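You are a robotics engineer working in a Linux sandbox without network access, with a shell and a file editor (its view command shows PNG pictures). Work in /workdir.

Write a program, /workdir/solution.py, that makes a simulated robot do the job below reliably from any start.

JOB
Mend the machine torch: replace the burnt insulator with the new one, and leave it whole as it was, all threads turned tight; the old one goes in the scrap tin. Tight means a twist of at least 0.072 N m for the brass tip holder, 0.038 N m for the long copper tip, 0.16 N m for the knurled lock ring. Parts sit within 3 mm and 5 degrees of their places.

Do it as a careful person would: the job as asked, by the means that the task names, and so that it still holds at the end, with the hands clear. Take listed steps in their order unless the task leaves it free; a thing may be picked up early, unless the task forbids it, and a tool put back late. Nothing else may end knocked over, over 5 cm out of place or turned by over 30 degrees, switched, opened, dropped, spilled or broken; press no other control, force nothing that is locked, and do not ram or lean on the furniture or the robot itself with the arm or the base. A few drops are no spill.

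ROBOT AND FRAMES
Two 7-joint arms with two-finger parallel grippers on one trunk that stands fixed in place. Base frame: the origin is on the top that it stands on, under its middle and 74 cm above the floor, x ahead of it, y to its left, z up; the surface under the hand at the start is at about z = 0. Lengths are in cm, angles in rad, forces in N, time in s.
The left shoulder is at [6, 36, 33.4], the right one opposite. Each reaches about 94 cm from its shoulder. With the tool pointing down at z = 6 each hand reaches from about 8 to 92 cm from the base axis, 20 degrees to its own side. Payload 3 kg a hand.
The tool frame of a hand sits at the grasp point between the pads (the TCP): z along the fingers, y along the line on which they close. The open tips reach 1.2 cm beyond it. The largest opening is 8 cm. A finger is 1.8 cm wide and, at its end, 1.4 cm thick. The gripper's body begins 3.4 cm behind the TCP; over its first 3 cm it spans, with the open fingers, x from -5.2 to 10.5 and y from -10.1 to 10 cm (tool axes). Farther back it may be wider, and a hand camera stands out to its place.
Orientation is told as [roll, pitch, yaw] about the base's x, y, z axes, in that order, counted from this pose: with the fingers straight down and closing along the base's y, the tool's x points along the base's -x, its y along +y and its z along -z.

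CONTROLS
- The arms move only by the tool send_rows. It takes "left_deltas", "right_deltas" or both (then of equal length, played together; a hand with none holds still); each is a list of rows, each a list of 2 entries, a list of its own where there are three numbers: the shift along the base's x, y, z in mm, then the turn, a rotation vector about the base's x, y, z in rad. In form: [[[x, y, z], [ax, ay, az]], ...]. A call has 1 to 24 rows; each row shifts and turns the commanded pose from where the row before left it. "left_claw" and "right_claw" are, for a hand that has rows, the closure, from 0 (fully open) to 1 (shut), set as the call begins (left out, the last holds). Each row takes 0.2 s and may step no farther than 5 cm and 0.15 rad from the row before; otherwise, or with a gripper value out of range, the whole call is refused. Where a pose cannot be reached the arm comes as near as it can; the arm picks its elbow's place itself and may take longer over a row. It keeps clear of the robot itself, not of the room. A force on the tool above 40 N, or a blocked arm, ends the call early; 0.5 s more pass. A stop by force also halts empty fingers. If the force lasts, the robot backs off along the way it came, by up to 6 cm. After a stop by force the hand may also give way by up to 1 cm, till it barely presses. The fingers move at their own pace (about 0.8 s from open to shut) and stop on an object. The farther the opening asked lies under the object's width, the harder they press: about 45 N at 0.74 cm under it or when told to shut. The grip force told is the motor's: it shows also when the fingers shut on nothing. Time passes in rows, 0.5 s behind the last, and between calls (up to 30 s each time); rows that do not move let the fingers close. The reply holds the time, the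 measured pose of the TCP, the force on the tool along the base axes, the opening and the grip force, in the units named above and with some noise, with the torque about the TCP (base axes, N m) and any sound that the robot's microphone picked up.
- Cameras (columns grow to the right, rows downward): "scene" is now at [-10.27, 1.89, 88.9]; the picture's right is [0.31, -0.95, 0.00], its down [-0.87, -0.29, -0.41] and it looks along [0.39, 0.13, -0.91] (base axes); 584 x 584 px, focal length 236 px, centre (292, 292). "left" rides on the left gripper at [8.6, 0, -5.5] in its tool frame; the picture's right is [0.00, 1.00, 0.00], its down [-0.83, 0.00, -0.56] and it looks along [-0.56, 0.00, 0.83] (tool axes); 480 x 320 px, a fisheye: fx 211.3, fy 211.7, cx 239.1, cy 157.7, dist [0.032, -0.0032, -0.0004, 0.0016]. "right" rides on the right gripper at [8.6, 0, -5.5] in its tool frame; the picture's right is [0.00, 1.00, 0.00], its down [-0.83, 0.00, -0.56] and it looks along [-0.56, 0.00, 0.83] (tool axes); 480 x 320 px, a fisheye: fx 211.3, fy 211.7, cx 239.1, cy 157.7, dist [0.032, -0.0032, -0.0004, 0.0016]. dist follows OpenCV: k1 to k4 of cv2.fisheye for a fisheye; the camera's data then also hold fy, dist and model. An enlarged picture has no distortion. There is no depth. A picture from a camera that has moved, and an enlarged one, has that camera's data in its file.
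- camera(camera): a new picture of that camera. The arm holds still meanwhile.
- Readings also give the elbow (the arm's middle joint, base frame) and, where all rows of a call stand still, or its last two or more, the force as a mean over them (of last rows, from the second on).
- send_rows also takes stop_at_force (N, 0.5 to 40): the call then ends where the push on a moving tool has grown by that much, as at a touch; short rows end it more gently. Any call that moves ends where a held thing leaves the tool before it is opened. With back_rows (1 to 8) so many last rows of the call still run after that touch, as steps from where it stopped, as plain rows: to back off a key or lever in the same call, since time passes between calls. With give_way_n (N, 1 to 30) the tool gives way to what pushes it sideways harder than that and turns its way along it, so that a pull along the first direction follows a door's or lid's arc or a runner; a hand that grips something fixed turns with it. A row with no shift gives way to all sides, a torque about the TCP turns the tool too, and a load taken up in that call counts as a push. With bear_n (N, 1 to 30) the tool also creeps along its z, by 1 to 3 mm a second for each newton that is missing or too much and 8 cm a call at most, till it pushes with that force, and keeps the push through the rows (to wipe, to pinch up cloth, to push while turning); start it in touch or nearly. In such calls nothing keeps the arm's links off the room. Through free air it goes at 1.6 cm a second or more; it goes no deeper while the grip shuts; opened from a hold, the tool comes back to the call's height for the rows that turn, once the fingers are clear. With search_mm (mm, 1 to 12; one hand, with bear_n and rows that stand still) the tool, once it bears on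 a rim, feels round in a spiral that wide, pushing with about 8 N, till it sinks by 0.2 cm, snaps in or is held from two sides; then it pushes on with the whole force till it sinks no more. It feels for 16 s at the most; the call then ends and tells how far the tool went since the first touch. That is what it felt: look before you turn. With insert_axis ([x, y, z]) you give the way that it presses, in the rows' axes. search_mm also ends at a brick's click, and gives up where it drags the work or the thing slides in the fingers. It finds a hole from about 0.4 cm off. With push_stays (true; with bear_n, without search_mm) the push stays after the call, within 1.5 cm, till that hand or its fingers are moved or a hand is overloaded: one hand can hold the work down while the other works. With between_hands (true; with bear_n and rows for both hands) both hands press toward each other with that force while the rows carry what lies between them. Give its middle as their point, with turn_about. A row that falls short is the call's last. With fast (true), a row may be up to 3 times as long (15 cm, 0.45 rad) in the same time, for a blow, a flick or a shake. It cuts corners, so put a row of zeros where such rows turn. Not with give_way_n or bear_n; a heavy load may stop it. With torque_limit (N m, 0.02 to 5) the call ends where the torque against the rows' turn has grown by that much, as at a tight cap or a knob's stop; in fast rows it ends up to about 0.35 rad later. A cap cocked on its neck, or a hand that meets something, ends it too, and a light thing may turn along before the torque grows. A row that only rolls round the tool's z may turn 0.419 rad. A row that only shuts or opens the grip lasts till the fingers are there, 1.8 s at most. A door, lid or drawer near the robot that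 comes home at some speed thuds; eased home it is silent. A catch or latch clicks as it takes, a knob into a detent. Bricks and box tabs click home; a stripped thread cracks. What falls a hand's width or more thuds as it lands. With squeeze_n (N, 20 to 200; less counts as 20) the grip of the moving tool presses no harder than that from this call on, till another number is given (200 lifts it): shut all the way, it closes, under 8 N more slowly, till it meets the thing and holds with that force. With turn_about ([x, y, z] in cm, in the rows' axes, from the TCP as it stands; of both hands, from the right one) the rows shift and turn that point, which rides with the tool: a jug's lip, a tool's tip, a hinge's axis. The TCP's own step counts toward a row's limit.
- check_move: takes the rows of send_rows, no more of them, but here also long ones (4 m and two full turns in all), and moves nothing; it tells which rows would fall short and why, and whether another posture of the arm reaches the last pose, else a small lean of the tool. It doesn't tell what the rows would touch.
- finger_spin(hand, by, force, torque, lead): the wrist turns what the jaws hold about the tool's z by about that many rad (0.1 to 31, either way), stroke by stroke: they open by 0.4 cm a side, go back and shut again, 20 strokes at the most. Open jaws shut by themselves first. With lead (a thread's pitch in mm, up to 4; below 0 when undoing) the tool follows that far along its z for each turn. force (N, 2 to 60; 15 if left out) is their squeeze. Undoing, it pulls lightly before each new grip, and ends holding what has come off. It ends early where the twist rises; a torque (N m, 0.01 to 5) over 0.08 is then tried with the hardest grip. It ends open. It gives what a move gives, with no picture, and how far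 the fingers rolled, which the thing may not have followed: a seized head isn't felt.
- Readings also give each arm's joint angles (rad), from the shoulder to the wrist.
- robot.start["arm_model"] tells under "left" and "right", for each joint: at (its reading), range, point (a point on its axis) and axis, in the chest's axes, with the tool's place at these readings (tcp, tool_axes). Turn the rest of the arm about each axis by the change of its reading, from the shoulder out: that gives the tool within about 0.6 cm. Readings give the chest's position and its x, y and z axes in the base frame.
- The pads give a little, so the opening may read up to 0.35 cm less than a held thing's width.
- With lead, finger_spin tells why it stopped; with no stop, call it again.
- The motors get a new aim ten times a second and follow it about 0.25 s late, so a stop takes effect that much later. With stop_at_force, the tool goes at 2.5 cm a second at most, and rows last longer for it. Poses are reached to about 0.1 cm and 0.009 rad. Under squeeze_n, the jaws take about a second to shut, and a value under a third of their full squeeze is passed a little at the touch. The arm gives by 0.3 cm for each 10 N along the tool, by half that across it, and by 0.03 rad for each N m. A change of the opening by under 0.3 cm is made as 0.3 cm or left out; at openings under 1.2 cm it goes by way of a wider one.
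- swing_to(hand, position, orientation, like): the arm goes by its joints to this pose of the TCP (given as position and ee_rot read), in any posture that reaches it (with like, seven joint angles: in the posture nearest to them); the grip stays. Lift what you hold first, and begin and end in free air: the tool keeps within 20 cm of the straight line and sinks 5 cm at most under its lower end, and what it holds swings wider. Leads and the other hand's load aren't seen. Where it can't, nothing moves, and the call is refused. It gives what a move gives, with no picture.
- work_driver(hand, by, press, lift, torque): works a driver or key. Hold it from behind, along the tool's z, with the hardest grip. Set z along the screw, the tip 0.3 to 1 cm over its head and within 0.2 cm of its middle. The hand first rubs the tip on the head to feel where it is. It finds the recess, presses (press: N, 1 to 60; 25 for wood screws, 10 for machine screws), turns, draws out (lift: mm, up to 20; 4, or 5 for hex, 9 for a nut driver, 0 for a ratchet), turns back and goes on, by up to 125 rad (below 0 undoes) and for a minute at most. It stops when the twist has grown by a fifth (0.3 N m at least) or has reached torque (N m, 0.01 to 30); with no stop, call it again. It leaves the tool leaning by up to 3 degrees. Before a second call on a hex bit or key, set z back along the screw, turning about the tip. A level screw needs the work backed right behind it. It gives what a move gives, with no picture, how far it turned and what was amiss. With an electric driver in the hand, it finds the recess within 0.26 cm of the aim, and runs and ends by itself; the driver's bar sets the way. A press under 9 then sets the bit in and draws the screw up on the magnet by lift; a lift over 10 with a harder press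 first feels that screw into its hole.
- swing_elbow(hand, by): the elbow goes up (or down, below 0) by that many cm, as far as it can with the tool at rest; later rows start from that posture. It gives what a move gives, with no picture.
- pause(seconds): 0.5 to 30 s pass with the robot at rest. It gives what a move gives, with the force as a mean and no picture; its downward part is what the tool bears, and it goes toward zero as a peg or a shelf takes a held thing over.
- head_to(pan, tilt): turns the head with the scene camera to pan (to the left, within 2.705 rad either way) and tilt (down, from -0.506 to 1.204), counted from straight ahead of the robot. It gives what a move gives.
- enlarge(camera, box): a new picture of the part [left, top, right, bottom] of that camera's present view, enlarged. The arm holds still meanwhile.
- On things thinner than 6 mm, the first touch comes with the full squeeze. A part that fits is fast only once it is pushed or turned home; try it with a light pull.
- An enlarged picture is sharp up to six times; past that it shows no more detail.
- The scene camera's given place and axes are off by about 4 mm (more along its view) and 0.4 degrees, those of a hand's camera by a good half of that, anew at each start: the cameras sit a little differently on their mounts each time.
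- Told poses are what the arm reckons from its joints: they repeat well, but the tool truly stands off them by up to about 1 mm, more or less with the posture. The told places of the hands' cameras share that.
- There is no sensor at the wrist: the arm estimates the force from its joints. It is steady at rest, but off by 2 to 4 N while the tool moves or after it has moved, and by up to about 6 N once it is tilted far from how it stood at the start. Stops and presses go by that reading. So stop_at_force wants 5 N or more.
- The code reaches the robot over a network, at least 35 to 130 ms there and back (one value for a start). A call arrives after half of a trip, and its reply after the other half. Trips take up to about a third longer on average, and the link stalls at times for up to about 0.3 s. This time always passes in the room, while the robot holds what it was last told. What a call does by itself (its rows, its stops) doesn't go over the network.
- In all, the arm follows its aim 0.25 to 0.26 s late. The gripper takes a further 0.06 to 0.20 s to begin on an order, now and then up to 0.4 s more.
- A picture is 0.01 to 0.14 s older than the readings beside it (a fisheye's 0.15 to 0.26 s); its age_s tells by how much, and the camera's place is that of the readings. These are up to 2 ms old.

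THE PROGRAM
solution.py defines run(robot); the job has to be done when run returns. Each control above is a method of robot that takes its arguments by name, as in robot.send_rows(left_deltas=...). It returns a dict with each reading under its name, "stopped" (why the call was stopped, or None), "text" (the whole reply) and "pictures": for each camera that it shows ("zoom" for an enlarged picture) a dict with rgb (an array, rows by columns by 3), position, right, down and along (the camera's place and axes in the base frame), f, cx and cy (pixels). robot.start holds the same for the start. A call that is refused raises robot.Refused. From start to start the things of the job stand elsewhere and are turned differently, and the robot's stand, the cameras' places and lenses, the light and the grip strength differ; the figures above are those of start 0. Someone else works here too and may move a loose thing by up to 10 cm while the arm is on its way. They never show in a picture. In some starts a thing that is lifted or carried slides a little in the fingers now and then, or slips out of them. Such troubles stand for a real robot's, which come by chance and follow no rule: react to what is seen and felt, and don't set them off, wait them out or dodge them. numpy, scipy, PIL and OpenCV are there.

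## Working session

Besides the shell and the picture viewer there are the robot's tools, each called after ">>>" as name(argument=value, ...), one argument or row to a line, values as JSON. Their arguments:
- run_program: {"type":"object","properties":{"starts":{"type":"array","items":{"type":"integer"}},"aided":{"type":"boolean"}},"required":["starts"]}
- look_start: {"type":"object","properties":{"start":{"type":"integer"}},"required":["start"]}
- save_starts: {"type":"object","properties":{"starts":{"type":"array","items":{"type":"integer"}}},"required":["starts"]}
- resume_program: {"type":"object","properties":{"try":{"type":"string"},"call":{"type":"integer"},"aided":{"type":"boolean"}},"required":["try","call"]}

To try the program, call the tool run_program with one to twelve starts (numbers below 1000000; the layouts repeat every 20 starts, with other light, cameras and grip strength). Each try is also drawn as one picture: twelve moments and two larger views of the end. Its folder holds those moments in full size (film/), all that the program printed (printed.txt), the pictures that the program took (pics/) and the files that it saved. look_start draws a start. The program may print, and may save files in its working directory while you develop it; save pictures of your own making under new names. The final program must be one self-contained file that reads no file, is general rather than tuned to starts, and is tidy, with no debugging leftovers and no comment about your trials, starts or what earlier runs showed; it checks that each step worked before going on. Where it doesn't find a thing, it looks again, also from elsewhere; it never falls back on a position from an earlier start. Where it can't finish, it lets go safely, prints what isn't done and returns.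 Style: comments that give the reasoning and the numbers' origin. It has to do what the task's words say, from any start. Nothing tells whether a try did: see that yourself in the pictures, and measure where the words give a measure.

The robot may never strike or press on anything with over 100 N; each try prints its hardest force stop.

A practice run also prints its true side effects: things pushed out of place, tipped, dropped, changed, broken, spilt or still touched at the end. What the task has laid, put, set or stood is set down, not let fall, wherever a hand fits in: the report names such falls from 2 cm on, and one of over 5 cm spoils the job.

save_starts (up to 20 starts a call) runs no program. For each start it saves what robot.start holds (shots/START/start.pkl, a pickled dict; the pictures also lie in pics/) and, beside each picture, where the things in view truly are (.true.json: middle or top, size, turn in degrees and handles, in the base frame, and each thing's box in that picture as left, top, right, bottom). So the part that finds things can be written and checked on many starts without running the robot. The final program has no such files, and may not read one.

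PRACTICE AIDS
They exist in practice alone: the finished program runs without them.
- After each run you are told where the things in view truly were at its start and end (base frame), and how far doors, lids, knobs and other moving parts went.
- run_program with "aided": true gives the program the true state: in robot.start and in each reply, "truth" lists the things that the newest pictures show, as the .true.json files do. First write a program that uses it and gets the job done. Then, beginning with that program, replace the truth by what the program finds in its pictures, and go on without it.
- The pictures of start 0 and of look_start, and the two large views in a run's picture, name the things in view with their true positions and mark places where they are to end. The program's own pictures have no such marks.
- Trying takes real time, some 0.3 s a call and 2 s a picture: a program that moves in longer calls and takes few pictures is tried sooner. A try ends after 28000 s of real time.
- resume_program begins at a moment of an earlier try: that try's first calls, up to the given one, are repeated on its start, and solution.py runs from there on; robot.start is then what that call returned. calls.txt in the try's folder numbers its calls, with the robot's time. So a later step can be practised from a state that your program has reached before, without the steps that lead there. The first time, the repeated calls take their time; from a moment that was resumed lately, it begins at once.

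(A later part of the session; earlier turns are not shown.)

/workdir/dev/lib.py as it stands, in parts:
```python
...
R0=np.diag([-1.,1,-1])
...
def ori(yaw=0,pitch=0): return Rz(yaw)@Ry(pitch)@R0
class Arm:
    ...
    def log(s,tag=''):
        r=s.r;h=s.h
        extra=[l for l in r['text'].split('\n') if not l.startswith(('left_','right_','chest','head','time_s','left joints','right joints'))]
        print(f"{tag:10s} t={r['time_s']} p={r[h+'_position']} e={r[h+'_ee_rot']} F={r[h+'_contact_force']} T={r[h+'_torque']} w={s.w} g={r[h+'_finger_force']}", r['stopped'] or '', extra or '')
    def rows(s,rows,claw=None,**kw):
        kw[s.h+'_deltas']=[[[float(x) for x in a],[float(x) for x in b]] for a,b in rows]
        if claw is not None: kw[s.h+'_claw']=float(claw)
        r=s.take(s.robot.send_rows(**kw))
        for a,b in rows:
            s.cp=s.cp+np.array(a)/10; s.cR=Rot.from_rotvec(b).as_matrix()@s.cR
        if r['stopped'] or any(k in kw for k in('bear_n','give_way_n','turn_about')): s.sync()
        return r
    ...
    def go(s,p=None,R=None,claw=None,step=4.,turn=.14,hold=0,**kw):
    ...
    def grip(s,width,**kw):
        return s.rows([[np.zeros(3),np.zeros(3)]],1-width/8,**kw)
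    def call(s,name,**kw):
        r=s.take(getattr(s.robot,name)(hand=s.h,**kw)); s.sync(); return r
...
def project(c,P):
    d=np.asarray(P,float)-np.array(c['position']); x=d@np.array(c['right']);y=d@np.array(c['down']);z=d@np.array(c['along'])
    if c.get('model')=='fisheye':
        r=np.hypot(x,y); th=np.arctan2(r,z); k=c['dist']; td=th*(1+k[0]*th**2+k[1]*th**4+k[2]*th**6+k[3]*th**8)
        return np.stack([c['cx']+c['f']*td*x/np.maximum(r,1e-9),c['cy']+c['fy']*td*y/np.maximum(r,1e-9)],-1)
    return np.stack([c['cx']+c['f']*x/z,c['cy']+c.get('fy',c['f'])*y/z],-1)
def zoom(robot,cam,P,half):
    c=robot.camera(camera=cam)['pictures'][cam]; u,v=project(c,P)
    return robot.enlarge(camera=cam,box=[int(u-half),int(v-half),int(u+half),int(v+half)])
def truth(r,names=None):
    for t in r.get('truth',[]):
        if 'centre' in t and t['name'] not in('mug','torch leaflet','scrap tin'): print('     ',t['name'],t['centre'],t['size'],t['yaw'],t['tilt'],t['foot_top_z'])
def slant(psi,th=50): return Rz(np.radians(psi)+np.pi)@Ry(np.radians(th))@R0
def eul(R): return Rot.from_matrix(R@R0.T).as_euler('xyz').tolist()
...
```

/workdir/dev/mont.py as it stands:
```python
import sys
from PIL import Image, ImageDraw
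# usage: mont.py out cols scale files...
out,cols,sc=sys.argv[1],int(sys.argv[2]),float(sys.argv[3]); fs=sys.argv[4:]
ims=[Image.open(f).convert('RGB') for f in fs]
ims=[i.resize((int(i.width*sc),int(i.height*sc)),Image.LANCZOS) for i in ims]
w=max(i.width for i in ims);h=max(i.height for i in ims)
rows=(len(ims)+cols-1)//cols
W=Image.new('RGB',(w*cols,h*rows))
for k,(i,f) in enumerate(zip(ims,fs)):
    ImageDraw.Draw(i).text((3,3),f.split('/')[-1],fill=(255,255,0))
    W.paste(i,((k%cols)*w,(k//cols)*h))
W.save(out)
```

>>> resume_program(
  try="006_start0",
  call=6,
  aided=true,
)

```text
start 0: the program ran to its end; ended at 41 s after 19 calls; force stops 0; side effects: none; picture: runs/007_start0/film.png
truly, at the start (base frame, cm): long copper nozzle middle [32.0, -2.0, 9.8], turned -90.0 degrees; knurled lock ring middle [32.0, -2.0, 5.4], turned -90.0 degrees; scrap tin top [37.6, 26.0, 0.4], turned -59.0 degrees; torch leaflet middle [52.7, -10.3, 13.3], turned -73.0 degrees; mug middle [66.0, 46.0, 4.8], turned 50.0 degrees; scrap tin middle [37.6, 26.0, 1.5], turned -59.0 degrees
truly, at the end (base frame, cm): new insulator middle [19.9, -12.7, 0.5], turned 115.0 degrees; long copper nozzle middle [32.0, -2.0, 9.8], turned -90.0 degrees; brass tip holder middle [32.0, -2.0, 10.7], turned -90.0 degrees; long copper tip middle [32.0, -2.0, 12.5], turned -90.0 degrees; knurled lock ring middle [32.0, -2.0, 5.4], turned -90.0 degrees; scrap tin top [37.6, 26.0, 0.4], turned -59.0 degrees; torch leaflet middle [52.7, -10.3, 13.3], turned -73.0 degrees; scrap tin middle [37.6, 26.0, 1.5], turned -59.0 degrees; mug middle [66.0, 46.0, 4.8], turned 50.0 degrees
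start      t=16.2 p=[31.93, -1.79, 5.61] e=[-0.002, 0.869, 2.184] F=[6.1, 2.8, 3.0] T=[0.01, 0.38, 0.07] w=3.69 g=22.4  
still      t=17.3 p=[31.93, -1.79, 5.61] e=[-0.004, 0.869, 2.184] F=[6.3, 2.9, 3.0] T=[0.01, 0.35, 0.1] w=3.69 g=22.1  
up3        t=18.5 p=[31.93, -1.79, 5.61] e=[-0.005, 0.867, 2.182] F=[7.7, 5.9, -7.2] T=[0.05, 0.28, 0.08] w=3.69 g=22.2  
still      t=19.6 p=[31.93, -1.79, 5.61] e=[-0.005, 0.867, 2.183] F=[7.7, 5.7, -7.1] T=[0.04, 0.3, 0.12] w=3.69 g=21.9  
still      t=20.8 p=[31.93, -1.79, 5.61] e=[-0.004, 0.867, 2.185] F=[7.7, 6.1, -7.3] T=[0.07, 0.34, 0.14] w=3.69 g=22.1  
open       t=22.5 p=[31.93, -1.79, 5.61] e=[-0.002, 0.867, 2.187] F=[3.1, 1.3, 3.1] T=[0.02, 0.39, 0.04] w=4.78 g=0.0  
still      t=23.7 p=[31.93, -1.79, 5.61] e=[-0.002, 0.867, 2.187] F=[3.2, 1.3, 3.1] T=[0.02, 0.4, 0.03] w=4.78 g=0.1  
up3 free   t=24.9 p=[31.85, -1.8, 6.24] e=[0.002, 0.876, 2.182] F=[4.8, 0.4, 1.6] T=[0.03, 0.48, -0.23] w=4.78 g=0.0  
shut       t=26.6 p=[31.9, -1.75, 6.23] e=[-0.001, 0.876, 2.183] F=[6.8, 2.9, 0.5] T=[-0.11, 0.3, -0.14] w=3.69 g=21.6  
still      t=27.8 p=[31.9, -1.75, 6.23] e=[-0.002, 0.876, 2.185] F=[7.1, 2.9, 0.6] T=[-0.13, 0.31, -0.11] w=3.69 g=21.8  
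down3      t=28.9 p=[31.9, -1.75, 6.22] e=[-0.003, 0.878, 2.181] F=[5.7, 0.2, 10.1] T=[-0.13, 0.33, -0.12] w=3.69 g=21.8  
still      t=30.1 p=[31.91, -1.75, 6.22] e=[-0.005, 0.878, 2.18] F=[5.5, -0.2, 10.5] T=[-0.12, 0.32, -0.11] w=3.69 g=22.2  
up3        t=31.2 p=[31.9, -1.76, 6.22] e=[-0.008, 0.878, 2.176] F=[7.2, 3.0, 0.5] T=[-0.08, 0.22, -0.16] w=3.69 g=22.1  
still      t=32.4 p=[31.9, -1.75, 6.23] e=[-0.012, 0.878, 2.176] F=[6.8, 2.9, 0.5] T=[-0.1, 0.18, -0.14] w=3.69 g=21.6  
down1      t=33.5 p=[31.9, -1.75, 6.23] e=[-0.014, 0.88, 2.175] F=[7.3, 2.5, 3.0] T=[-0.04, 0.07, -0.16] w=3.69 g=21.6  
open       t=34.9 p=[31.81, -1.76, 6.13] e=[0.0, 0.876, 2.183] F=[4.6, 1.3, 1.8] T=[-0.05, 0.47, -0.24] w=4.78 g=0.0  
shut       t=36.6 p=[31.89, -1.73, 6.15] e=[-0.002, 0.874, 2.183] F=[3.0, 4.1, 1.8] T=[-0.05, 0.37, 0.03] w=3.69 g=23.0  
up2        t=37.8 p=[31.89, -1.73, 6.16] e=[-0.005, 0.874, 2.182] F=[4.3, 6.2, -5.0] T=[0.01, 0.34, -0.12] w=3.69 g=22.7  
open+0.01  t=39.5 p=[31.89, -1.72, 6.15] e=[-0.005, 0.874, 2.182] F=[3.5, 1.6, 1.8] T=[-0.04, 0.39, -0.17] w=4.78 g=0.0  
down3      t=40.7 p=[31.91, -1.83, 6.04] e=[-0.005, 0.874, 2.182] F=[3.3, 2.8, 2.1] T=[-0.14, 0.42, -0.2] w=4.78 g=0.0
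```

```bash
cd /workdir
python3 - <<'EOF'
import re
s=open('/workdir/dev/lib.py').read()
s=s.replace("""        kw[s.h+'_deltas']=[[[float(x) for x in a],[float(x) for x in b]] for a,b in rows]
""","""        out=[];e=np.zeros(3)
        for a,b in rows:
            a=np.array(a)+e; q=np.round(a,1); e=a-q; out.append([q,np.round(b,3)])
        rows=out
        kw[s.h+'_deltas']=[[[float(x) for x in a],[float(x) for x in b]] for a,b in rows]
""")
s+='''
def swing(A,p,R,like):
    from kin import ik
    q,ok=ik(A.h,np.array(p,float),R,like)
    A.call('swing_to',position=[float(x) for x in p],orientation=eul(R),like=q.tolist()); A.cp,A.cR=np.array(p,float),R.copy()
def snap(A,P,half,name):
    r=zoom(A.robot,A.h,P,half); pickle.dump((r['pictures']['zoom'],A.p,A.R,r.get('truth')),open(name+'.pkl','wb')); return r
'''
open('/workdir/dev/lib.py','w').write(s)
EOF
cat > solution.py <<'EOF'
import sys; sys.path.insert(0,'/workdir/dev')
from lib import *
def run(robot):
    A=Arm(robot,'right'); A.log('start')
    T=np.array([32,-2.])
    swing(A,[32,-2,24],R0,[.5,0,.3,2.5,0,.8,.8]); A.log('swing')
    A.go([*T,16.5],claw=1-4.5/8); snap(A,[*T,10],70,'a')
    A.go([*T,11.3],step=1.5,hold=2); A.log('down')
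    A.grip(0,squeeze_n=25); A.log('grip'); snap(A,[*T,10],70,'b')
    for k in range(4):
        A.go(A.cp+[0,0,.4],hold=2); A.log('lift'); truth(A.r)
    A.go([*T,23],step=1.5); A.log('lift'); truth(A.r); snap(A,A.p-[0,0,3],70,'c')
    A.go([30,-22,23],step=3); A.go([30,-22,7.8],step=3);  A.log('over'); truth(A.r)
    A.go([30,-22,5.3],step=.25,stop_at_force=6);  A.log('set'); truth(A.r)
    A.grip(4.5); A.log('open'); A.go([30,-22,20]); truth(A.r)
    A.go([30,-2,20]); 
    # side views of the stack
    A.go([24,-2,10],ori(0,np.radians(-25)),claw=0,hold=2); A.log('view')
    r=snap(A,[*T,9],45,'d'); truth(r)
    r=snap(A,[*T,8],25,'e')
    A.go([26,-2,18],R0); A.go([*T,18],R0)
EOF
```

```text
(no output)
```

>>> resume_program(
  try="006_start0",
  call=193,
  aided=true,
)

```text
start 0: the program ran to its end; ended at 335 s after 28 calls; force stops 0; side effects: none; picture: runs/008_start0/film.png
truly, at the start (base frame, cm): long copper nozzle middle [32.0, -2.0, 9.8], turned -90.0 degrees; knurled lock ring middle [32.0, -2.0, 5.4], turned -90.0 degrees; scrap tin top [37.6, 26.0, 0.4], turned -59.0 degrees; torch leaflet middle [52.7, -10.3, 13.3], turned -73.0 degrees; mug middle [66.0, 46.0, 4.8], turned 50.0 degrees; scrap tin middle [37.6, 26.0, 1.5], turned -59.0 degrees
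truly, at the end (base frame, cm): new insulator middle [19.9, -12.7, 0.5], turned 115.0 degrees; gas diffuser middle [32.0, -2.0, 8.8], turned -90.0 degrees; long copper nozzle middle [29.9, -22.2, 4.4], turned -90.0 degrees; brass tip holder middle [32.0, -2.0, 10.7], turned -90.0 degrees; long copper tip middle [32.0, -2.0, 12.5], turned -90.0 degrees; knurled lock ring middle [29.9, -22.3, 0.9], turned -19.0 degrees; burnt insulator middle [32.0, -2.0, 7.5], turned -90.0 degrees; scrap tin top [37.6, 26.0, 0.4], turned -59.0 degrees; torch leaflet middle [52.7, -10.3, 13.3], turned -73.0 degrees; scrap tin middle [37.6, 26.0, 1.5], turned -59.0 degrees; mug middle [66.0, 46.0, 4.8], turned 50.0 degrees
, -2.0, 12.5] [1.0, 1.0, 2.9] -90.0 0 [11.1, 14.0]
      knurled lock ring [29.9, -22.2, 1.9] [3.9, 3.7, 1.7] -19.0 0 [1.0, 2.8]
      burnt insulator [32.0, -2.0, 7.5] [2.0, 1.9, 1.0] -90.0 0 [7.0, 8.0]
set        t=323.7 p=[29.95, -21.98, 5.89] e=[-0.004, 0.001, -0.002] F=[0.1, 0.5, 2.8] T=[0.12, -0.02, 0.04] w=2.65 g=22.1 stopped in row 9 (right hand): the force on the tool changed by as much as was asked; the commanded pose now lies on the row's line, as far along as the tool got ["stopped in row 9 (right hand): the force on the tool changed by as much as was asked; the commanded pose now lies on the row's line, as far along as the tool got"]
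      new insulator [19.9, -12.7, 0.5] [2.0, 1.9, 1.0] 115.0 0 [0.0, 1.0]
      gas diffuser [32.0, -2.0, 8.8] [2.0, 1.9, 1.6] -90.0 0 [8.0, 9.6]
      long copper nozzle [29.9, -22.1, 4.4] [3.1, 2.9, 8.8] -90.0 0 [0.0, 8.8]
      brass tip holder [32.0, -2.0, 10.7] [1.6, 1.8, 2.2] -90.0 0 [9.6, 11.8]
      long copper tip [32.0, -2.0, 12.5] [1.0, 1.0, 2.9] -90.0 0 [11.1, 14.0]
      knurled lock ring [29.9, -22.3, 0.9] [3.9, 3.7, 1.7] -19.0 0 [0.0, 1.7]
      burnt insulator [32.0, -2.0, 7.5] [2.0, 1.9, 1.0] -90.0 0 [7.0, 8.0]
open       t=325.1 p=[29.95, -21.98, 5.89] e=[-0.004, 0.001, -0.002] F=[0.3, 0.3, 2.4] T=[0.1, -0.03, 0.04] w=4.55 g=0.1  
      new insulator [19.9, -12.7, 0.5] [2.0, 1.9, 1.0] 115.0 0 [0.0, 1.0]
      gas diffuser [32.0, -2.0, 8.8] [2.0, 1.9, 1.6] -90.0 0 [8.0, 9.6]
      long copper nozzle [29.9, -22.2, 4.4] [3.1, 2.9, 8.8] -90.0 0 [0.0, 8.8]
      brass tip holder [32.0, -2.0, 10.7] [1.6, 1.8, 2.2] -90.0 0 [9.6, 11.8]
      long copper tip [32.0, -2.0, 12.5] [1.0, 1.0, 2.9] -90.0 0 [11.1, 14.0]
      knurled lock ring [29.9, -22.3, 0.9] [3.9, 3.7, 1.7] -19.0 0 [0.0, 1.7]
      burnt insulator [32.0, -2.0, 7.5] [2.0, 1.9, 1.0] -90.0 0 [7.0, 8.0]
view       t=331.5 p=[24.12, -2.07, 9.95] e=[0.0, -0.441, 0.005] F=[0.0, 2.6, 0.9] T=[-0.27, 0.26, 0.04] w=8.01 g=0.0  
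      new insulator [19.9, -12.7, 0.5] [2.0, 1.9, 1.0] 115.0 0 [0.0, 1.0]
      gas diffuser [32.0, -2.0, 8.8] [2.0, 1.9, 1.6] -90.0 0 [8.0, 9.6]
      long copper nozzle [29.9, -22.2, 4.4] [3.1, 2.9, 8.8] -90.0 0 [0.0, 8.8]
      brass tip holder [32.0, -2.0, 10.7] [1.6, 1.8, 2.2] -90.0 0 [9.6, 11.8]
      long copper tip [32.0, -2.0, 12.5] [1.0, 1.0, 2.9] -90.0 0 [11.1, 14.0]
      knurled lock ring [29.9, -22.3, 0.9] [3.9, 3.7, 1.7] -19.0 0 [0.0, 1.7]
      burnt insulator [32.0, -2.0, 7.5] [2.0, 1.9, 1.0] -90.0 0 [7.0, 8.0]
```

```bash
cd /workdir/runs/008_start0; grep -v '^   ' printed.txt | cut -c1-170; grep -E 'nozzle|ring' printed.txt | head -14; tail -30 calls.txt | tr '\n' ';'; python3 ../../dev/mont.py /tmp/m.png 3 1.2 pics/*zoom.png $(ls pics/*_right.png | tail -1)
```

```text
start      t=303.0 p=[31.83, -2.08, 22.66] e=[-0.003, 1.047, 3.139] F=[2.3, 2.7, 0.2] T=[-0.09, 0.16, -0.18] w=4.78 g=0.1  ['taken']
swing      t=305.9 p=[32.01, -2.0, 23.99] e=[0.003, 0.002, -0.003] F=[0.6, -0.4, -0.7] T=[0.0, 0.1, 0.06] w=4.78 g=0.0  
down       t=308.8 p=[32.03, -1.97, 11.32] e=[0.003, 0.002, -0.003] F=[1.0, 1.0, 0.9] T=[-0.16, 0.11, 0.09] w=4.5 g=0.1  
grip       t=310.5 p=[32.03, -1.96, 11.32] e=[0.003, 0.002, -0.003] F=[1.2, 1.1, 0.9] T=[-0.16, 0.16, 0.08] w=2.65 g=21.8  
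lift       t=311.8 p=[32.02, -2.01, 11.68] e=[0.003, 0.002, -0.003] F=[1.3, 1.6, -0.8] T=[-0.23, 0.26, -0.01] w=2.65 g=22.3  
lift       t=313.0 p=[32.01, -1.99, 12.14] e=[0.003, 0.002, -0.003] F=[0.1, -0.2, -1.5] T=[-0.06, 0.16, -0.09] w=2.65 g=22.4  
lift       t=314.1 p=[32.03, -2.01, 12.5] e=[0.003, 0.002, -0.003] F=[1.7, -0.2, -1.5] T=[-0.07, 0.37, -0.06] w=2.65 g=22.2  
lift       t=315.3 p=[32.02, -2.02, 12.86] e=[0.003, 0.002, -0.003] F=[1.8, -0.2, -1.2] T=[-0.08, 0.39, -0.02] w=2.65 g=21.9  
lift       t=317.2 p=[31.95, -2.05, 22.95] e=[0.003, 0.002, -0.003] F=[0.7, 0.7, -2.3] T=[-0.04, 0.13, -0.12] w=2.65 g=21.8  
over       t=321.3 p=[29.95, -22.0, 7.82] e=[-0.005, 0.001, -0.002] F=[0.0, 0.3, -2.2] T=[0.09, 0.06, 0.09] w=2.65 g=21.8  
set        t=323.7 p=[29.95, -21.98, 5.89] e=[-0.004, 0.001, -0.002] F=[0.1, 0.5, 2.8] T=[0.12, -0.02, 0.04] w=2.65 g=22.1 stopped in row 9 (right hand): the force on the
open       t=325.1 p=[29.95, -21.98, 5.89] e=[-0.004, 0.001, -0.002] F=[0.3, 0.3, 2.4] T=[0.1, -0.03, 0.04] w=4.55 g=0.1  
view       t=331.5 p=[24.12, -2.07, 9.95] e=[0.0, -0.441, 0.005] F=[0.0, 2.6, 0.9] T=[-0.27, 0.26, 0.04] w=8.01 g=0.0  
      long copper nozzle [32.0, -2.0, 10.2] [3.1, 2.9, 8.8] -90.0 0 [5.8, 14.6]
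      knurled lock ring [32.0, -2.0, 6.3] [3.9, 3.7, 1.7] -19.0 0 [5.4, 7.1]
      long copper nozzle [32.0, -2.1, 10.6] [3.1, 2.9, 8.8] -90.0 0 [6.2, 15.0]
      knurled lock ring [32.0, -2.0, 6.3] [3.9, 3.7, 1.7] -19.0 0 [5.4, 7.1]
      long copper nozzle [32.0, -2.1, 11.0] [3.1, 2.9, 8.8] -90.0 0 [6.6, 15.4]
      knurled lock ring [32.0, -2.0, 6.6] [3.9, 3.7, 1.7] -19.0 0 [5.7, 7.4]
      long copper nozzle [32.0, -2.1, 11.4] [3.1, 2.9, 8.8] -90.0 0 [7.0, 15.8]
      knurled lock ring [32.0, -2.0, 6.9] [3.9, 3.7, 1.7] -19.0 0 [6.1, 7.8]
      long copper nozzle [31.9, -2.1, 21.4] [3.1, 2.9, 8.8] -90.0 0 [17.0, 25.8]
      knurled lock ring [31.9, -2.1, 17.0] [3.9, 3.7, 1.7] -19.0 0 [16.1, 17.9]
      long copper nozzle [29.9, -22.1, 6.3] [3.1, 2.9, 8.8] -90.0 0 [1.9, 10.8]
      knurled lock ring [29.9, -22.2, 1.9] [3.9, 3.7, 1.7] -19.0 0 [1.0, 2.8]
      long copper nozzle [29.9, -22.1, 4.4] [3.1, 2.9, 8.8] -90.0 0 [0.0, 8.8]
      knurled lock ring [29.9, -22.3, 0.9] [3.9, 3.7, 1.7] -19.0 0 [0.0, 1.7]
192 302.9 s send_rows;193 303.0 s camera;194 305.9 s swing_to;195 306.9 s send_rows;196 306.9 s camera;197 307.0 s enlarge;198 308.8 s send_rows;199 310.5 s send_rows;200 310.6 s camera;201 310.6 s enlarge;202 311.8 s send_rows;203 313.0 s send_rows;204 314.1 s send_rows;205 315.3 s send_rows;206 317.2 s send_rows;207 317.3 s camera;208 317.3 s enlarge;209 319.3 s send_rows;210 321.3 s send_rows;211 323.7 s send_rows;212 325.1 s send_rows;213 327.6 s send_rows;214 329.3 s send_rows;215 331.5 s send_rows;216 331.6 s camera;217 331.6 s enlarge;218 331.7 s camera;219 331.8 s enlarge;220 333.9 s send_rows;221 334.8 s send_rows;
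```

View /tmp/m.png

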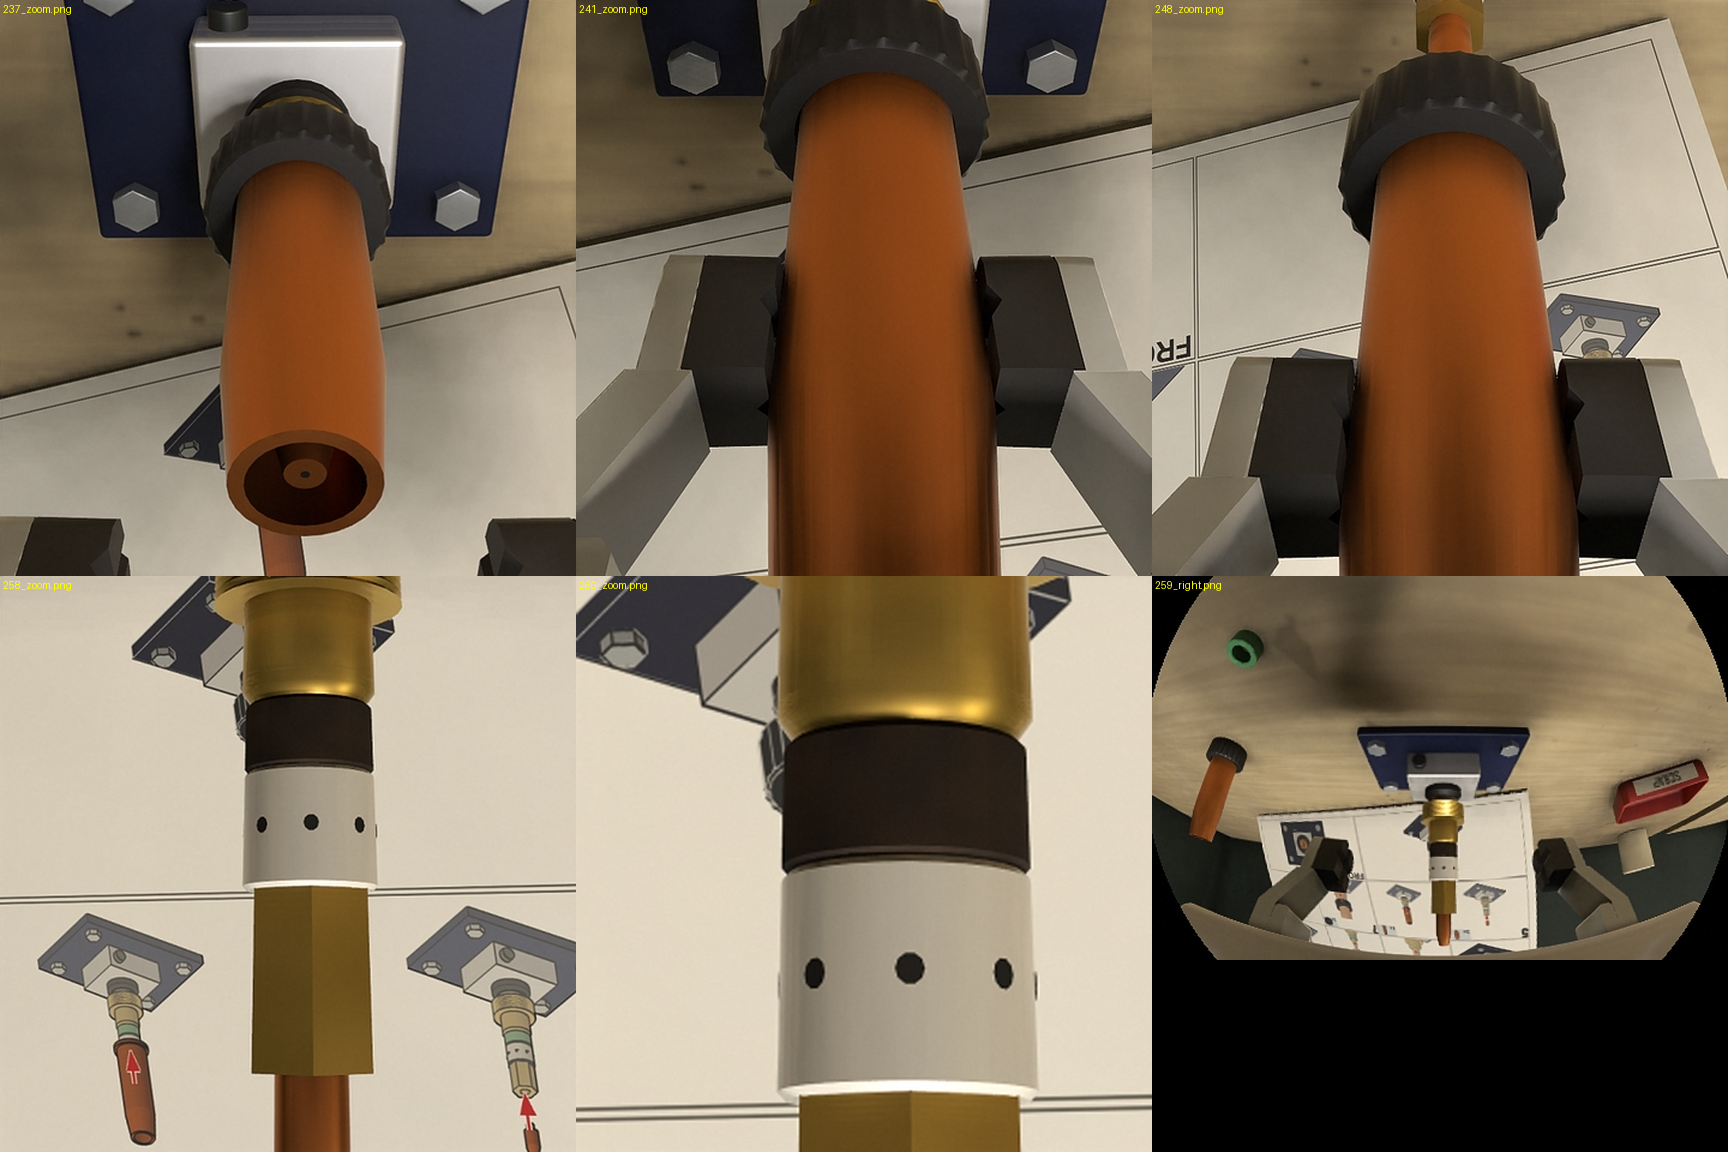

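```bash
cd /workdir; python3 - <<'EOF'
s=open('/workdir/dev/lib.py').read()
s=s.replace("r['stopped'] or '', extra or '')","[l[:230] for l in extra] or '')")
s=s.replace("if 'centre' in t and t['name'] not in('mug','torch leaflet','scrap tin'): print('     ',t['name'],t['centre'],t['size'],t['yaw'],t['tilt'],t['foot_top_z'])",
"if 'centre' in t and t['name'] not in('mug','torch leaflet','scrap tin') and (names is None or any(n in t['name'] for n in names.split(','))): print('     ',t['name'],t['centre'],t['yaw'],t['tilt'],t['foot_top_z'])")
open('/workdir/dev/lib.py','w').write(s)
EOF
cat > solution.py <<'EOF'
import sys; sys.path.insert(0,'/workdir/dev')
from lib import *
def run(robot):
    A=Arm(robot,'right'); A.log('start')
    T=np.array([32,-2.])
    A.go([*T,15],claw=1-3/8); A.go([*T,11.1],step=1.5,hold=2); A.log('down'); snap(A,[*T,10],45,'a')
    for k in range(6):
        r=A.call('finger_spin',by=-12.6,force=20,lead=-1.0); A.log('spin'); truth(r,'holder,copper tip')
        if A.w<1.9 and A.r['right_finger_force']>5: break
    A.go([*T,14],step=1,stop_at_force=8); A.log('lift'); truth(A.r,'holder,copper tip')
    snap(A,[*T,12],45,'b')
EOF
```

```text
(no output)
```

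>>> resume_program(
  try="008_start0",
  call=221,
  aided=true,
)

```text
start 0: the program ran to its end; ended at 478 s after 10 calls; force stops 0; side effects: tr holder is still touched; picture: runs/009_start0/film.png
truly, at the start (base frame, cm): long copper nozzle middle [32.0, -2.0, 9.8], turned -90.0 degrees; knurled lock ring middle [32.0, -2.0, 5.4], turned -90.0 degrees; scrap tin top [37.6, 26.0, 0.4], turned -59.0 degrees; torch leaflet middle [52.7, -10.3, 13.3], turned -73.0 degrees; mug middle [66.0, 46.0, 4.8], turned 50.0 degrees; scrap tin middle [37.6, 26.0, 1.5], turned -59.0 degrees
truly, at the end (base frame, cm): new insulator middle [19.9, -12.7, 0.5], turned 115.0 degrees; gas diffuser middle [32.0, -2.0, 8.8], turned -90.0 degrees; long copper nozzle middle [29.9, -22.2, 4.4], turned -90.0 degrees; brass tip holder middle [32.0, -2.0, 13.3], turned -36.0 degrees; long copper tip middle [32.0, -2.0, 15.1], turned -36.0 degrees; knurled lock ring middle [29.9, -22.3, 0.9], turned -19.0 degrees; burnt insulator middle [32.0, -2.0, 7.5], turned -90.0 degrees; scrap tin top [37.6, 26.0, 0.4], turned -59.0 degrees; torch leaflet middle [52.7, -10.3, 13.3], turned -73.0 degrees; scrap tin middle [37.6, 26.0, 1.5], turned -59.0 degrees; mug middle [66.0, 46.0, 4.8], turned 50.0 degrees
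start      t=334.8 p=[32.01, -1.95, 17.98] e=[0.007, 0.0, 0.0] F=[-0.5, 0.5, 0.3] T=[-0.3, 0.06, 0.14] w=8.01 g=0.1 
down       t=337.6 p=[32.03, -2.0, 11.12] e=[0.0, 0.002, 0.0] F=[0.4, 2.0, 0.2] T=[-0.32, 0.01, 0.15] w=2.99 g=0.0 
spin       t=388.7 p=[31.96, -1.9, 11.51] e=[-0.004, -0.003, -3.102] F=[0.6, 0.7, 1.2] T=[-0.1, 0.22, 0.1] w=2.6 g=0.0 ['fingers rolled: -12.601', 'strokes: 5']
      brass tip holder [32.0, -2.0, 10.9] -88.0 0 [9.8, 12.0]
      long copper tip [32.0, -2.0, 12.8] -88.0 0 [11.3, 14.2]
spin       t=446.0 p=[31.92, -1.89, 11.86] e=[0.0, -0.014, -3.061] F=[0.6, -1.5, -0.5] T=[0.1, 0.2, 0.11] w=2.57 g=0.1 ['fingers rolled: -12.601', 'strokes: 5']
      brass tip holder [32.0, -2.0, 11.2] -86.0 0 [10.1, 12.3]
      long copper tip [32.0, -2.0, 13.0] -86.0 0 [11.6, 14.5]
spin       t=476.6 p=[31.98, -1.95, 12.44] e=[-0.01, -0.007, -2.187] F=[0.1, 1.2, -1.0] T=[-0.14, 0.0, 0.11] w=1.59 g=17.3 ['fingers rolled: -7.156', 'strokes: 3', 'stopped: it has come off its thread and is still held']
      brass tip holder [32.0, -2.0, 11.7] -36.0 1 [10.6, 12.8]
      long copper tip [32.0, -2.0, 13.5] -36.0 1 [12.1, 15.0]
lift       t=477.8 p=[31.99, -1.94, 14.02] e=[-0.01, -0.007, -2.187] F=[-0.5, 1.2, -0.7] T=[-0.24, 0.09, -0.06] w=1.56 g=26.9 
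      brass tip holder [32.0, -2.0, 13.3] -36.0 1 [12.1, 14.4]
      long copper tip [32.0, -2.0, 15.1] -36.0 1 [13.6, 16.6]
```

```bash
cd /workdir; cat runs/009*/printed.txt
```

```text
start      t=334.8 p=[32.01, -1.95, 17.98] e=[0.007, 0.0, 0.0] F=[-0.5, 0.5, 0.3] T=[-0.3, 0.06, 0.14] w=8.01 g=0.1 
down       t=337.6 p=[32.03, -2.0, 11.12] e=[0.0, 0.002, 0.0] F=[0.4, 2.0, 0.2] T=[-0.32, 0.01, 0.15] w=2.99 g=0.0 
spin       t=388.7 p=[31.96, -1.9, 11.51] e=[-0.004, -0.003, -3.102] F=[0.6, 0.7, 1.2] T=[-0.1, 0.22, 0.1] w=2.6 g=0.0 ['fingers rolled: -12.601', 'strokes: 5']
      brass tip holder [32.0, -2.0, 10.9] -88.0 0 [9.8, 12.0]
      long copper tip [32.0, -2.0, 12.8] -88.0 0 [11.3, 14.2]
spin       t=446.0 p=[31.92, -1.89, 11.86] e=[0.0, -0.014, -3.061] F=[0.6, -1.5, -0.5] T=[0.1, 0.2, 0.11] w=2.57 g=0.1 ['fingers rolled: -12.601', 'strokes: 5']
      brass tip holder [32.0, -2.0, 11.2] -86.0 0 [10.1, 12.3]
      long copper tip [32.0, -2.0, 13.0] -86.0 0 [11.6, 14.5]
spin       t=476.6 p=[31.98, -1.95, 12.44] e=[-0.01, -0.007, -2.187] F=[0.1, 1.2, -1.0] T=[-0.14, 0.0, 0.11] w=1.59 g=17.3 ['fingers rolled: -7.156', 'strokes: 3', 'stopped: it has come off its thread and is still held']
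      brass tip holder [32.0, -2.0, 11.7] -36.0 1 [10.6, 12.8]
      long copper tip [32.0, -2.0, 13.5] -36.0 1 [12.1, 15.0]
lift       t=477.8 p=[31.99, -1.94, 14.02] e=[-0.01, -0.007, -2.187] F=[-0.5, 1.2, -0.7] T=[-0.24, 0.09, -0.06] w=1.56 g=26.9 
      brass tip holder [32.0, -2.0, 13.3] -36.0 1 [12.1, 14.4]
      long copper tip [32.0, -2.0, 15.1] -36.0 1 [13.6, 16.6]
```

```bash
cd /workdir; tail -2 runs/009_start0/calls.txt
cat > solution.py <<'EOF'
import sys; sys.path.insert(0,'/workdir/dev')
from lib import *
def run(robot):
    A=Arm(robot,'right'); A.log('start')
    T=np.array([32,-2.])
    A.go([*T,16]); A.go([22,6,16],R0); snap(A,A.p,45,'held'); truth(A.r,'holder')
    A.go([22,6,3],step=3); A.go([22,6,1],step=.25,stop_at_force=6); A.log('set'); truth(A.r,'holder')
    A.grip(3); A.go([22,6,15]); truth(A.r,'holder')
    A.go([*T,15],claw=1-3.4/8); A.go([*T,9.4],step=1.5,hold=2); A.log('down'); snap(A,[*T,9.4],45,'a')
    A.grip(0,squeeze_n=20); A.log('grip')
    A.go([*T,10],step=.2,hold=2); A.log('lift'); truth(A.r,'diffuser,burnt')
    A.go([*T,15],step=1); snap(A,A.p,45,'held2'); A.go([28,12,15]); A.go([28,12,3],step=3); A.go([28,12,.9],step=.25,stop_at_force=6); A.log('set'); truth(A.r,'diffuser')
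    A.grip(3.4); A.go([28,12,15]); truth(A.r,'diffuser')
    A.go([*T,15]); A.go([*T,8.35],step=1.5,hold=2); A.log('down'); snap(A,[*T,8.4],45,'b')
    A.grip(0,squeeze_n=20); A.log('grip')
    A.go([*T,9],step=.2,hold=2); A.log('lift'); truth(A.r,'diffuser,burnt')
    A.go([*T,15],step=1); snap(A,A.p,45,'held3'); A.go([37.6,26,15]); A.go([37.6,26,4],step=3);A.go([37.6,26,1],step=.25,stop_at_force=6); A.log('set'); truth(A.r,'burnt')
    A.grip(3.2); A.go([37.6,26,15]); truth(A.r,'burnt')
    A.go([24,-2,15])
    A.go([24,-2,10],ori(0,np.radians(-25)),claw=0,hold=2); A.log('view')
    r=snap(A,[*T,8],36,'d'); truth(r)
    r=snap(A,[*T,9.6],16,'e')
    A.go([26,-2,18],R0); A.go([*T,13],R0);  snap(A,[*T,9],40,'f')
    A.go([20,-12.7,13]); A.go([20,-12.7,4]); snap(A,[19.9,-12.7,.5],25,'g')
    A.go([22,-12.7,15])
EOF
```

```text
230 477.8 s camera
231 477.9 s enlarge
```

>>> resume_program(
  try="009_start0",
  call=231,
  aided=true,
)

```text
start 0: the program crashed; ended at 491 s after 12 calls; force stops 0; side effects: none; picture: runs/010_start0/film.png
truly, at the start (base frame, cm): long copper nozzle middle [32.0, -2.0, 9.8], turned -90.0 degrees; knurled lock ring middle [32.0, -2.0, 5.4], turned -90.0 degrees; scrap tin top [37.6, 26.0, 0.4], turned -59.0 degrees; torch leaflet middle [52.7, -10.3, 13.3], turned -73.0 degrees; mug middle [66.0, 46.0, 4.8], turned 50.0 degrees; scrap tin middle [37.6, 26.0, 1.5], turned -59.0 degrees
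truly, at the end (base frame, cm): new insulator middle [19.9, -12.7, 0.5], turned 115.0 degrees; gas diffuser middle [32.0, -2.0, 8.8], turned -90.0 degrees; long copper nozzle middle [29.9, -22.2, 4.4], turned -90.0 degrees; brass tip holder middle [24.6, 3.7, 1.1], turned 55.0 degrees; long copper tip middle [24.6, 3.7, 3.0], turned 55.0 degrees; knurled lock ring middle [29.9, -22.3, 0.9], turned -19.0 degrees; burnt insulator middle [32.0, -2.0, 7.5], turned -90.0 degrees; scrap tin top [37.6, 26.0, 0.4], turned -59.0 degrees; scrap tin middle [37.6, 26.0, 1.5], turned -59.0 degrees; torch leaflet middle [52.7, -10.3, 13.3], turned -73.0 degrees; mug middle [66.0, 46.0, 4.8], turned 50.0 degrees
start      t=477.9 p=[31.98, -1.95, 14.02] e=[-0.01, -0.007, -2.186] F=[-0.5, 1.2, -0.8] T=[-0.25, 0.09, -0.04] w=1.56 g=27.0 ['4.86 times; it has an f, cx and cy of its own']
      brass tip holder [24.7, 3.8, 15.3] 55.0 1 [14.2, 16.4]
set        t=485.7 p=[24.79, 3.72, 2.04] e=[-0.009, 0.002, -0.612] F=[0.5, 0.0, 1.9] T=[-0.17, 0.14, 0.18] w=1.56 g=26.6 ["stopped in row 6 (right hand): the force on the tool changed by as much as was asked; the commanded pose now lies on the row's line, as far along as the tool got"]
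      brass tip holder [24.7, 3.7, 1.1] 55.0 1 [0.0, 2.2]
      brass tip holder [24.6, 3.7, 1.1] 55.0 0 [0.0, 2.2]
down       t=491.1 p=[25.06, 3.42, 9.4] e=[-0.007, 0.002, -0.628] F=[-0.2, -0.2, 1.8] T=[0.01, -0.02, 0.13] w=3.38 g=0.1 
Traceback (most recent call last):
  File "solution.py", line 9, in run
    A.go([*T,15],claw=1-3.4/8); A.go([*T,9.4],step=1.5,hold=2); A.log('down'); snap(A,[*T,9.4],45,'a')
                                                                               ~~~~^^^^^^^^^^^^^^^^^^^
  File "/workdir/dev/lib.py", line 77, in snap
    r=zoom(A.robot,A.h,P,half); pickle.dump((r['pictures']['zoom'],A.p,A.R,r.get('truth')),open(name+'.pkl','wb')); return r
  File "/workdir/dev/lib.py", line 56, in zoom
    return robot.enlarge(camera=cam,box=[int(u-half),int(v-half),int(u+half),int(v+half)])
           ~~~~~~~~~~~~~^^^^^^^^^^^^^^^^^^^^^^^^^^^^^^^^^^^^^^^^^^^^^^^^^^^^^^^^^^^^^^^^^^
Refused: 346 is not a number from 0 to 320
```

```bash
cd /workdir/runs/010*/; cut -c1-150 printed.txt; tail -1 calls.txt;  python3 ../../dev/mont.py /tmp/m.png 5 .8 pics/*zoom.png
```

```text
start      t=477.9 p=[31.98, -1.95, 14.02] e=[-0.01, -0.007, -2.186] F=[-0.5, 1.2, -0.8] T=[-0.25, 0.09, -0.04] w=1.56 g=27.0 ['4.86 times; it has an 
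      brass tip holder [24.7, 3.8, 15.3] 55.0 1 [14.2, 16.4]
set        t=485.7 p=[24.79, 3.72, 2.04] e=[-0.009, 0.002, -0.612] F=[0.5, 0.0, 1.9] T=[-0.17, 0.14, 0.18] w=1.56 g=26.6 ["stopped in row 6 (right han
      brass tip holder [24.7, 3.7, 1.1] 55.0 1 [0.0, 2.2]
      brass tip holder [24.6, 3.7, 1.1] 55.0 0 [0.0, 2.2]
down       t=491.1 p=[25.06, 3.42, 9.4] e=[-0.007, 0.002, -0.628] F=[-0.2, -0.2, 1.8] T=[0.01, -0.02, 0.13] w=3.38 g=0.1 
Traceback (most recent call last):
  File "solution.py", line 9, in run
    A.go([*T,15],claw=1-3.4/8); A.go([*T,9.4],step=1.5,hold=2); A.log('down'); snap(A,[*T,9.4],45,'a')
                                                                               ~~~~^^^^^^^^^^^^^^^^^^^
  File "/workdir/dev/lib.py", line 77, in snap
    r=zoom(A.robot,A.h,P,half); pickle.dump((r['pictures']['zoom'],A.p,A.R,r.get('truth')),open(name+'.pkl','wb')); return r
  File "/workdir/dev/lib.py", line 56, in zoom
    return robot.enlarge(camera=cam,box=[int(u-half),int(v-half),int(u+half),int(v+half)])
           ~~~~~~~~~~~~~^^^^^^^^^^^^^^^^^^^^^^^^^^^^^^^^^^^^^^^^^^^^^^^^^^^^^^^^^^^^^^^^^^
Refused: 346 is not a number from 0 to 320
242 491.1 s camera
```

View /tmp/m.png

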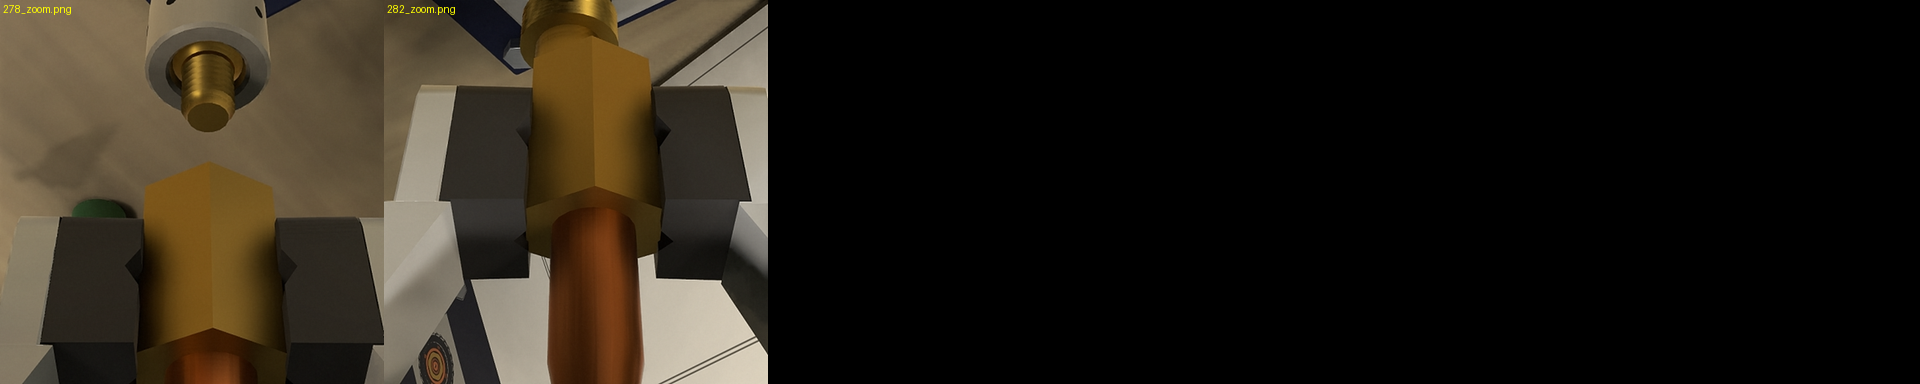

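```bash
cd /workdir
cat > solution.py <<'EOF'
import sys; sys.path.insert(0,'/workdir/dev')
from lib import *
def run(robot):
    for h,targets in (('left',[[11,-12.4,1.4],[5,-12,1.4],[26.5,26.5,1.8],[22,28,1.8],[10,5,1.4]]),('right',[[11,-12.4,1.4],[18.2,-18.4,1.4],[16,-22,1.4],[26.5,26.5,1.8],[16,10,1.4]])):
        A=Arm(robot,h)
        for t in targets:
            a=np.array([t[0],t[1],20])
            r=robot.check_move(**{h+'_deltas':[[((a-A.p)*10).tolist(),[0,0,0]],[((t-a)*10).tolist(),[0,0,0]]]})
            print(h,t,{k:v for k,v in r.items() if k!='text'},r['text'][:600])
EOF
cat > /tmp/g.py <<'EOF'
import sys; sys.path.insert(0,'/workdir/dev')
from lib import *
import cv2,json
ims=[]
for i in (9,18,4,5,10,11):
    c=pickle.load(open(f'/workdir/shots/{i}/start.pkl','rb'))['pictures']['scene']; im=c['rgb'][...,::-1].copy()
    def dot(P,col):
        u,v=project(c,P); 
        if abs(u)<2000 and abs(v)<2000: cv2.circle(im,(int(u),int(v)),1,col,-1)
    for z in range(0,90,5): dot([0,0,z],(0,255,255))
    for z,r in((0,5),(12,5),(12,10)):
        for a in np.arange(0,6.28,.3): dot([r*np.cos(a),r*np.sin(a),z],(0,0,255) if z==0 else (0,255,0))
    t=[t for t in json.load(open(f'/workdir/shots/{i}/pics/000_scene.true.json'))['things'] if t['name']=='torch leaflet'][0]
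    a=np.radians(t['yaw']); e=np.array([np.cos(a),np.sin(a),0]); n=np.array([-e[1],e[0],0]); C=np.array([*t['centre'][:2],0])
    for s in(-21,21):
        for k in np.linspace(0,1,11): dot(C+s*e+n*(-9.65+k*14)+[0,0,26.5*k],(255,0,255))
    ims.append(im)
cv2.imwrite('/tmp/m.png',np.vstack([np.hstack(ims[:3]),np.hstack(ims[3:])]))
EOF
python3 /tmp/g.py
```

```text
(no output)
```

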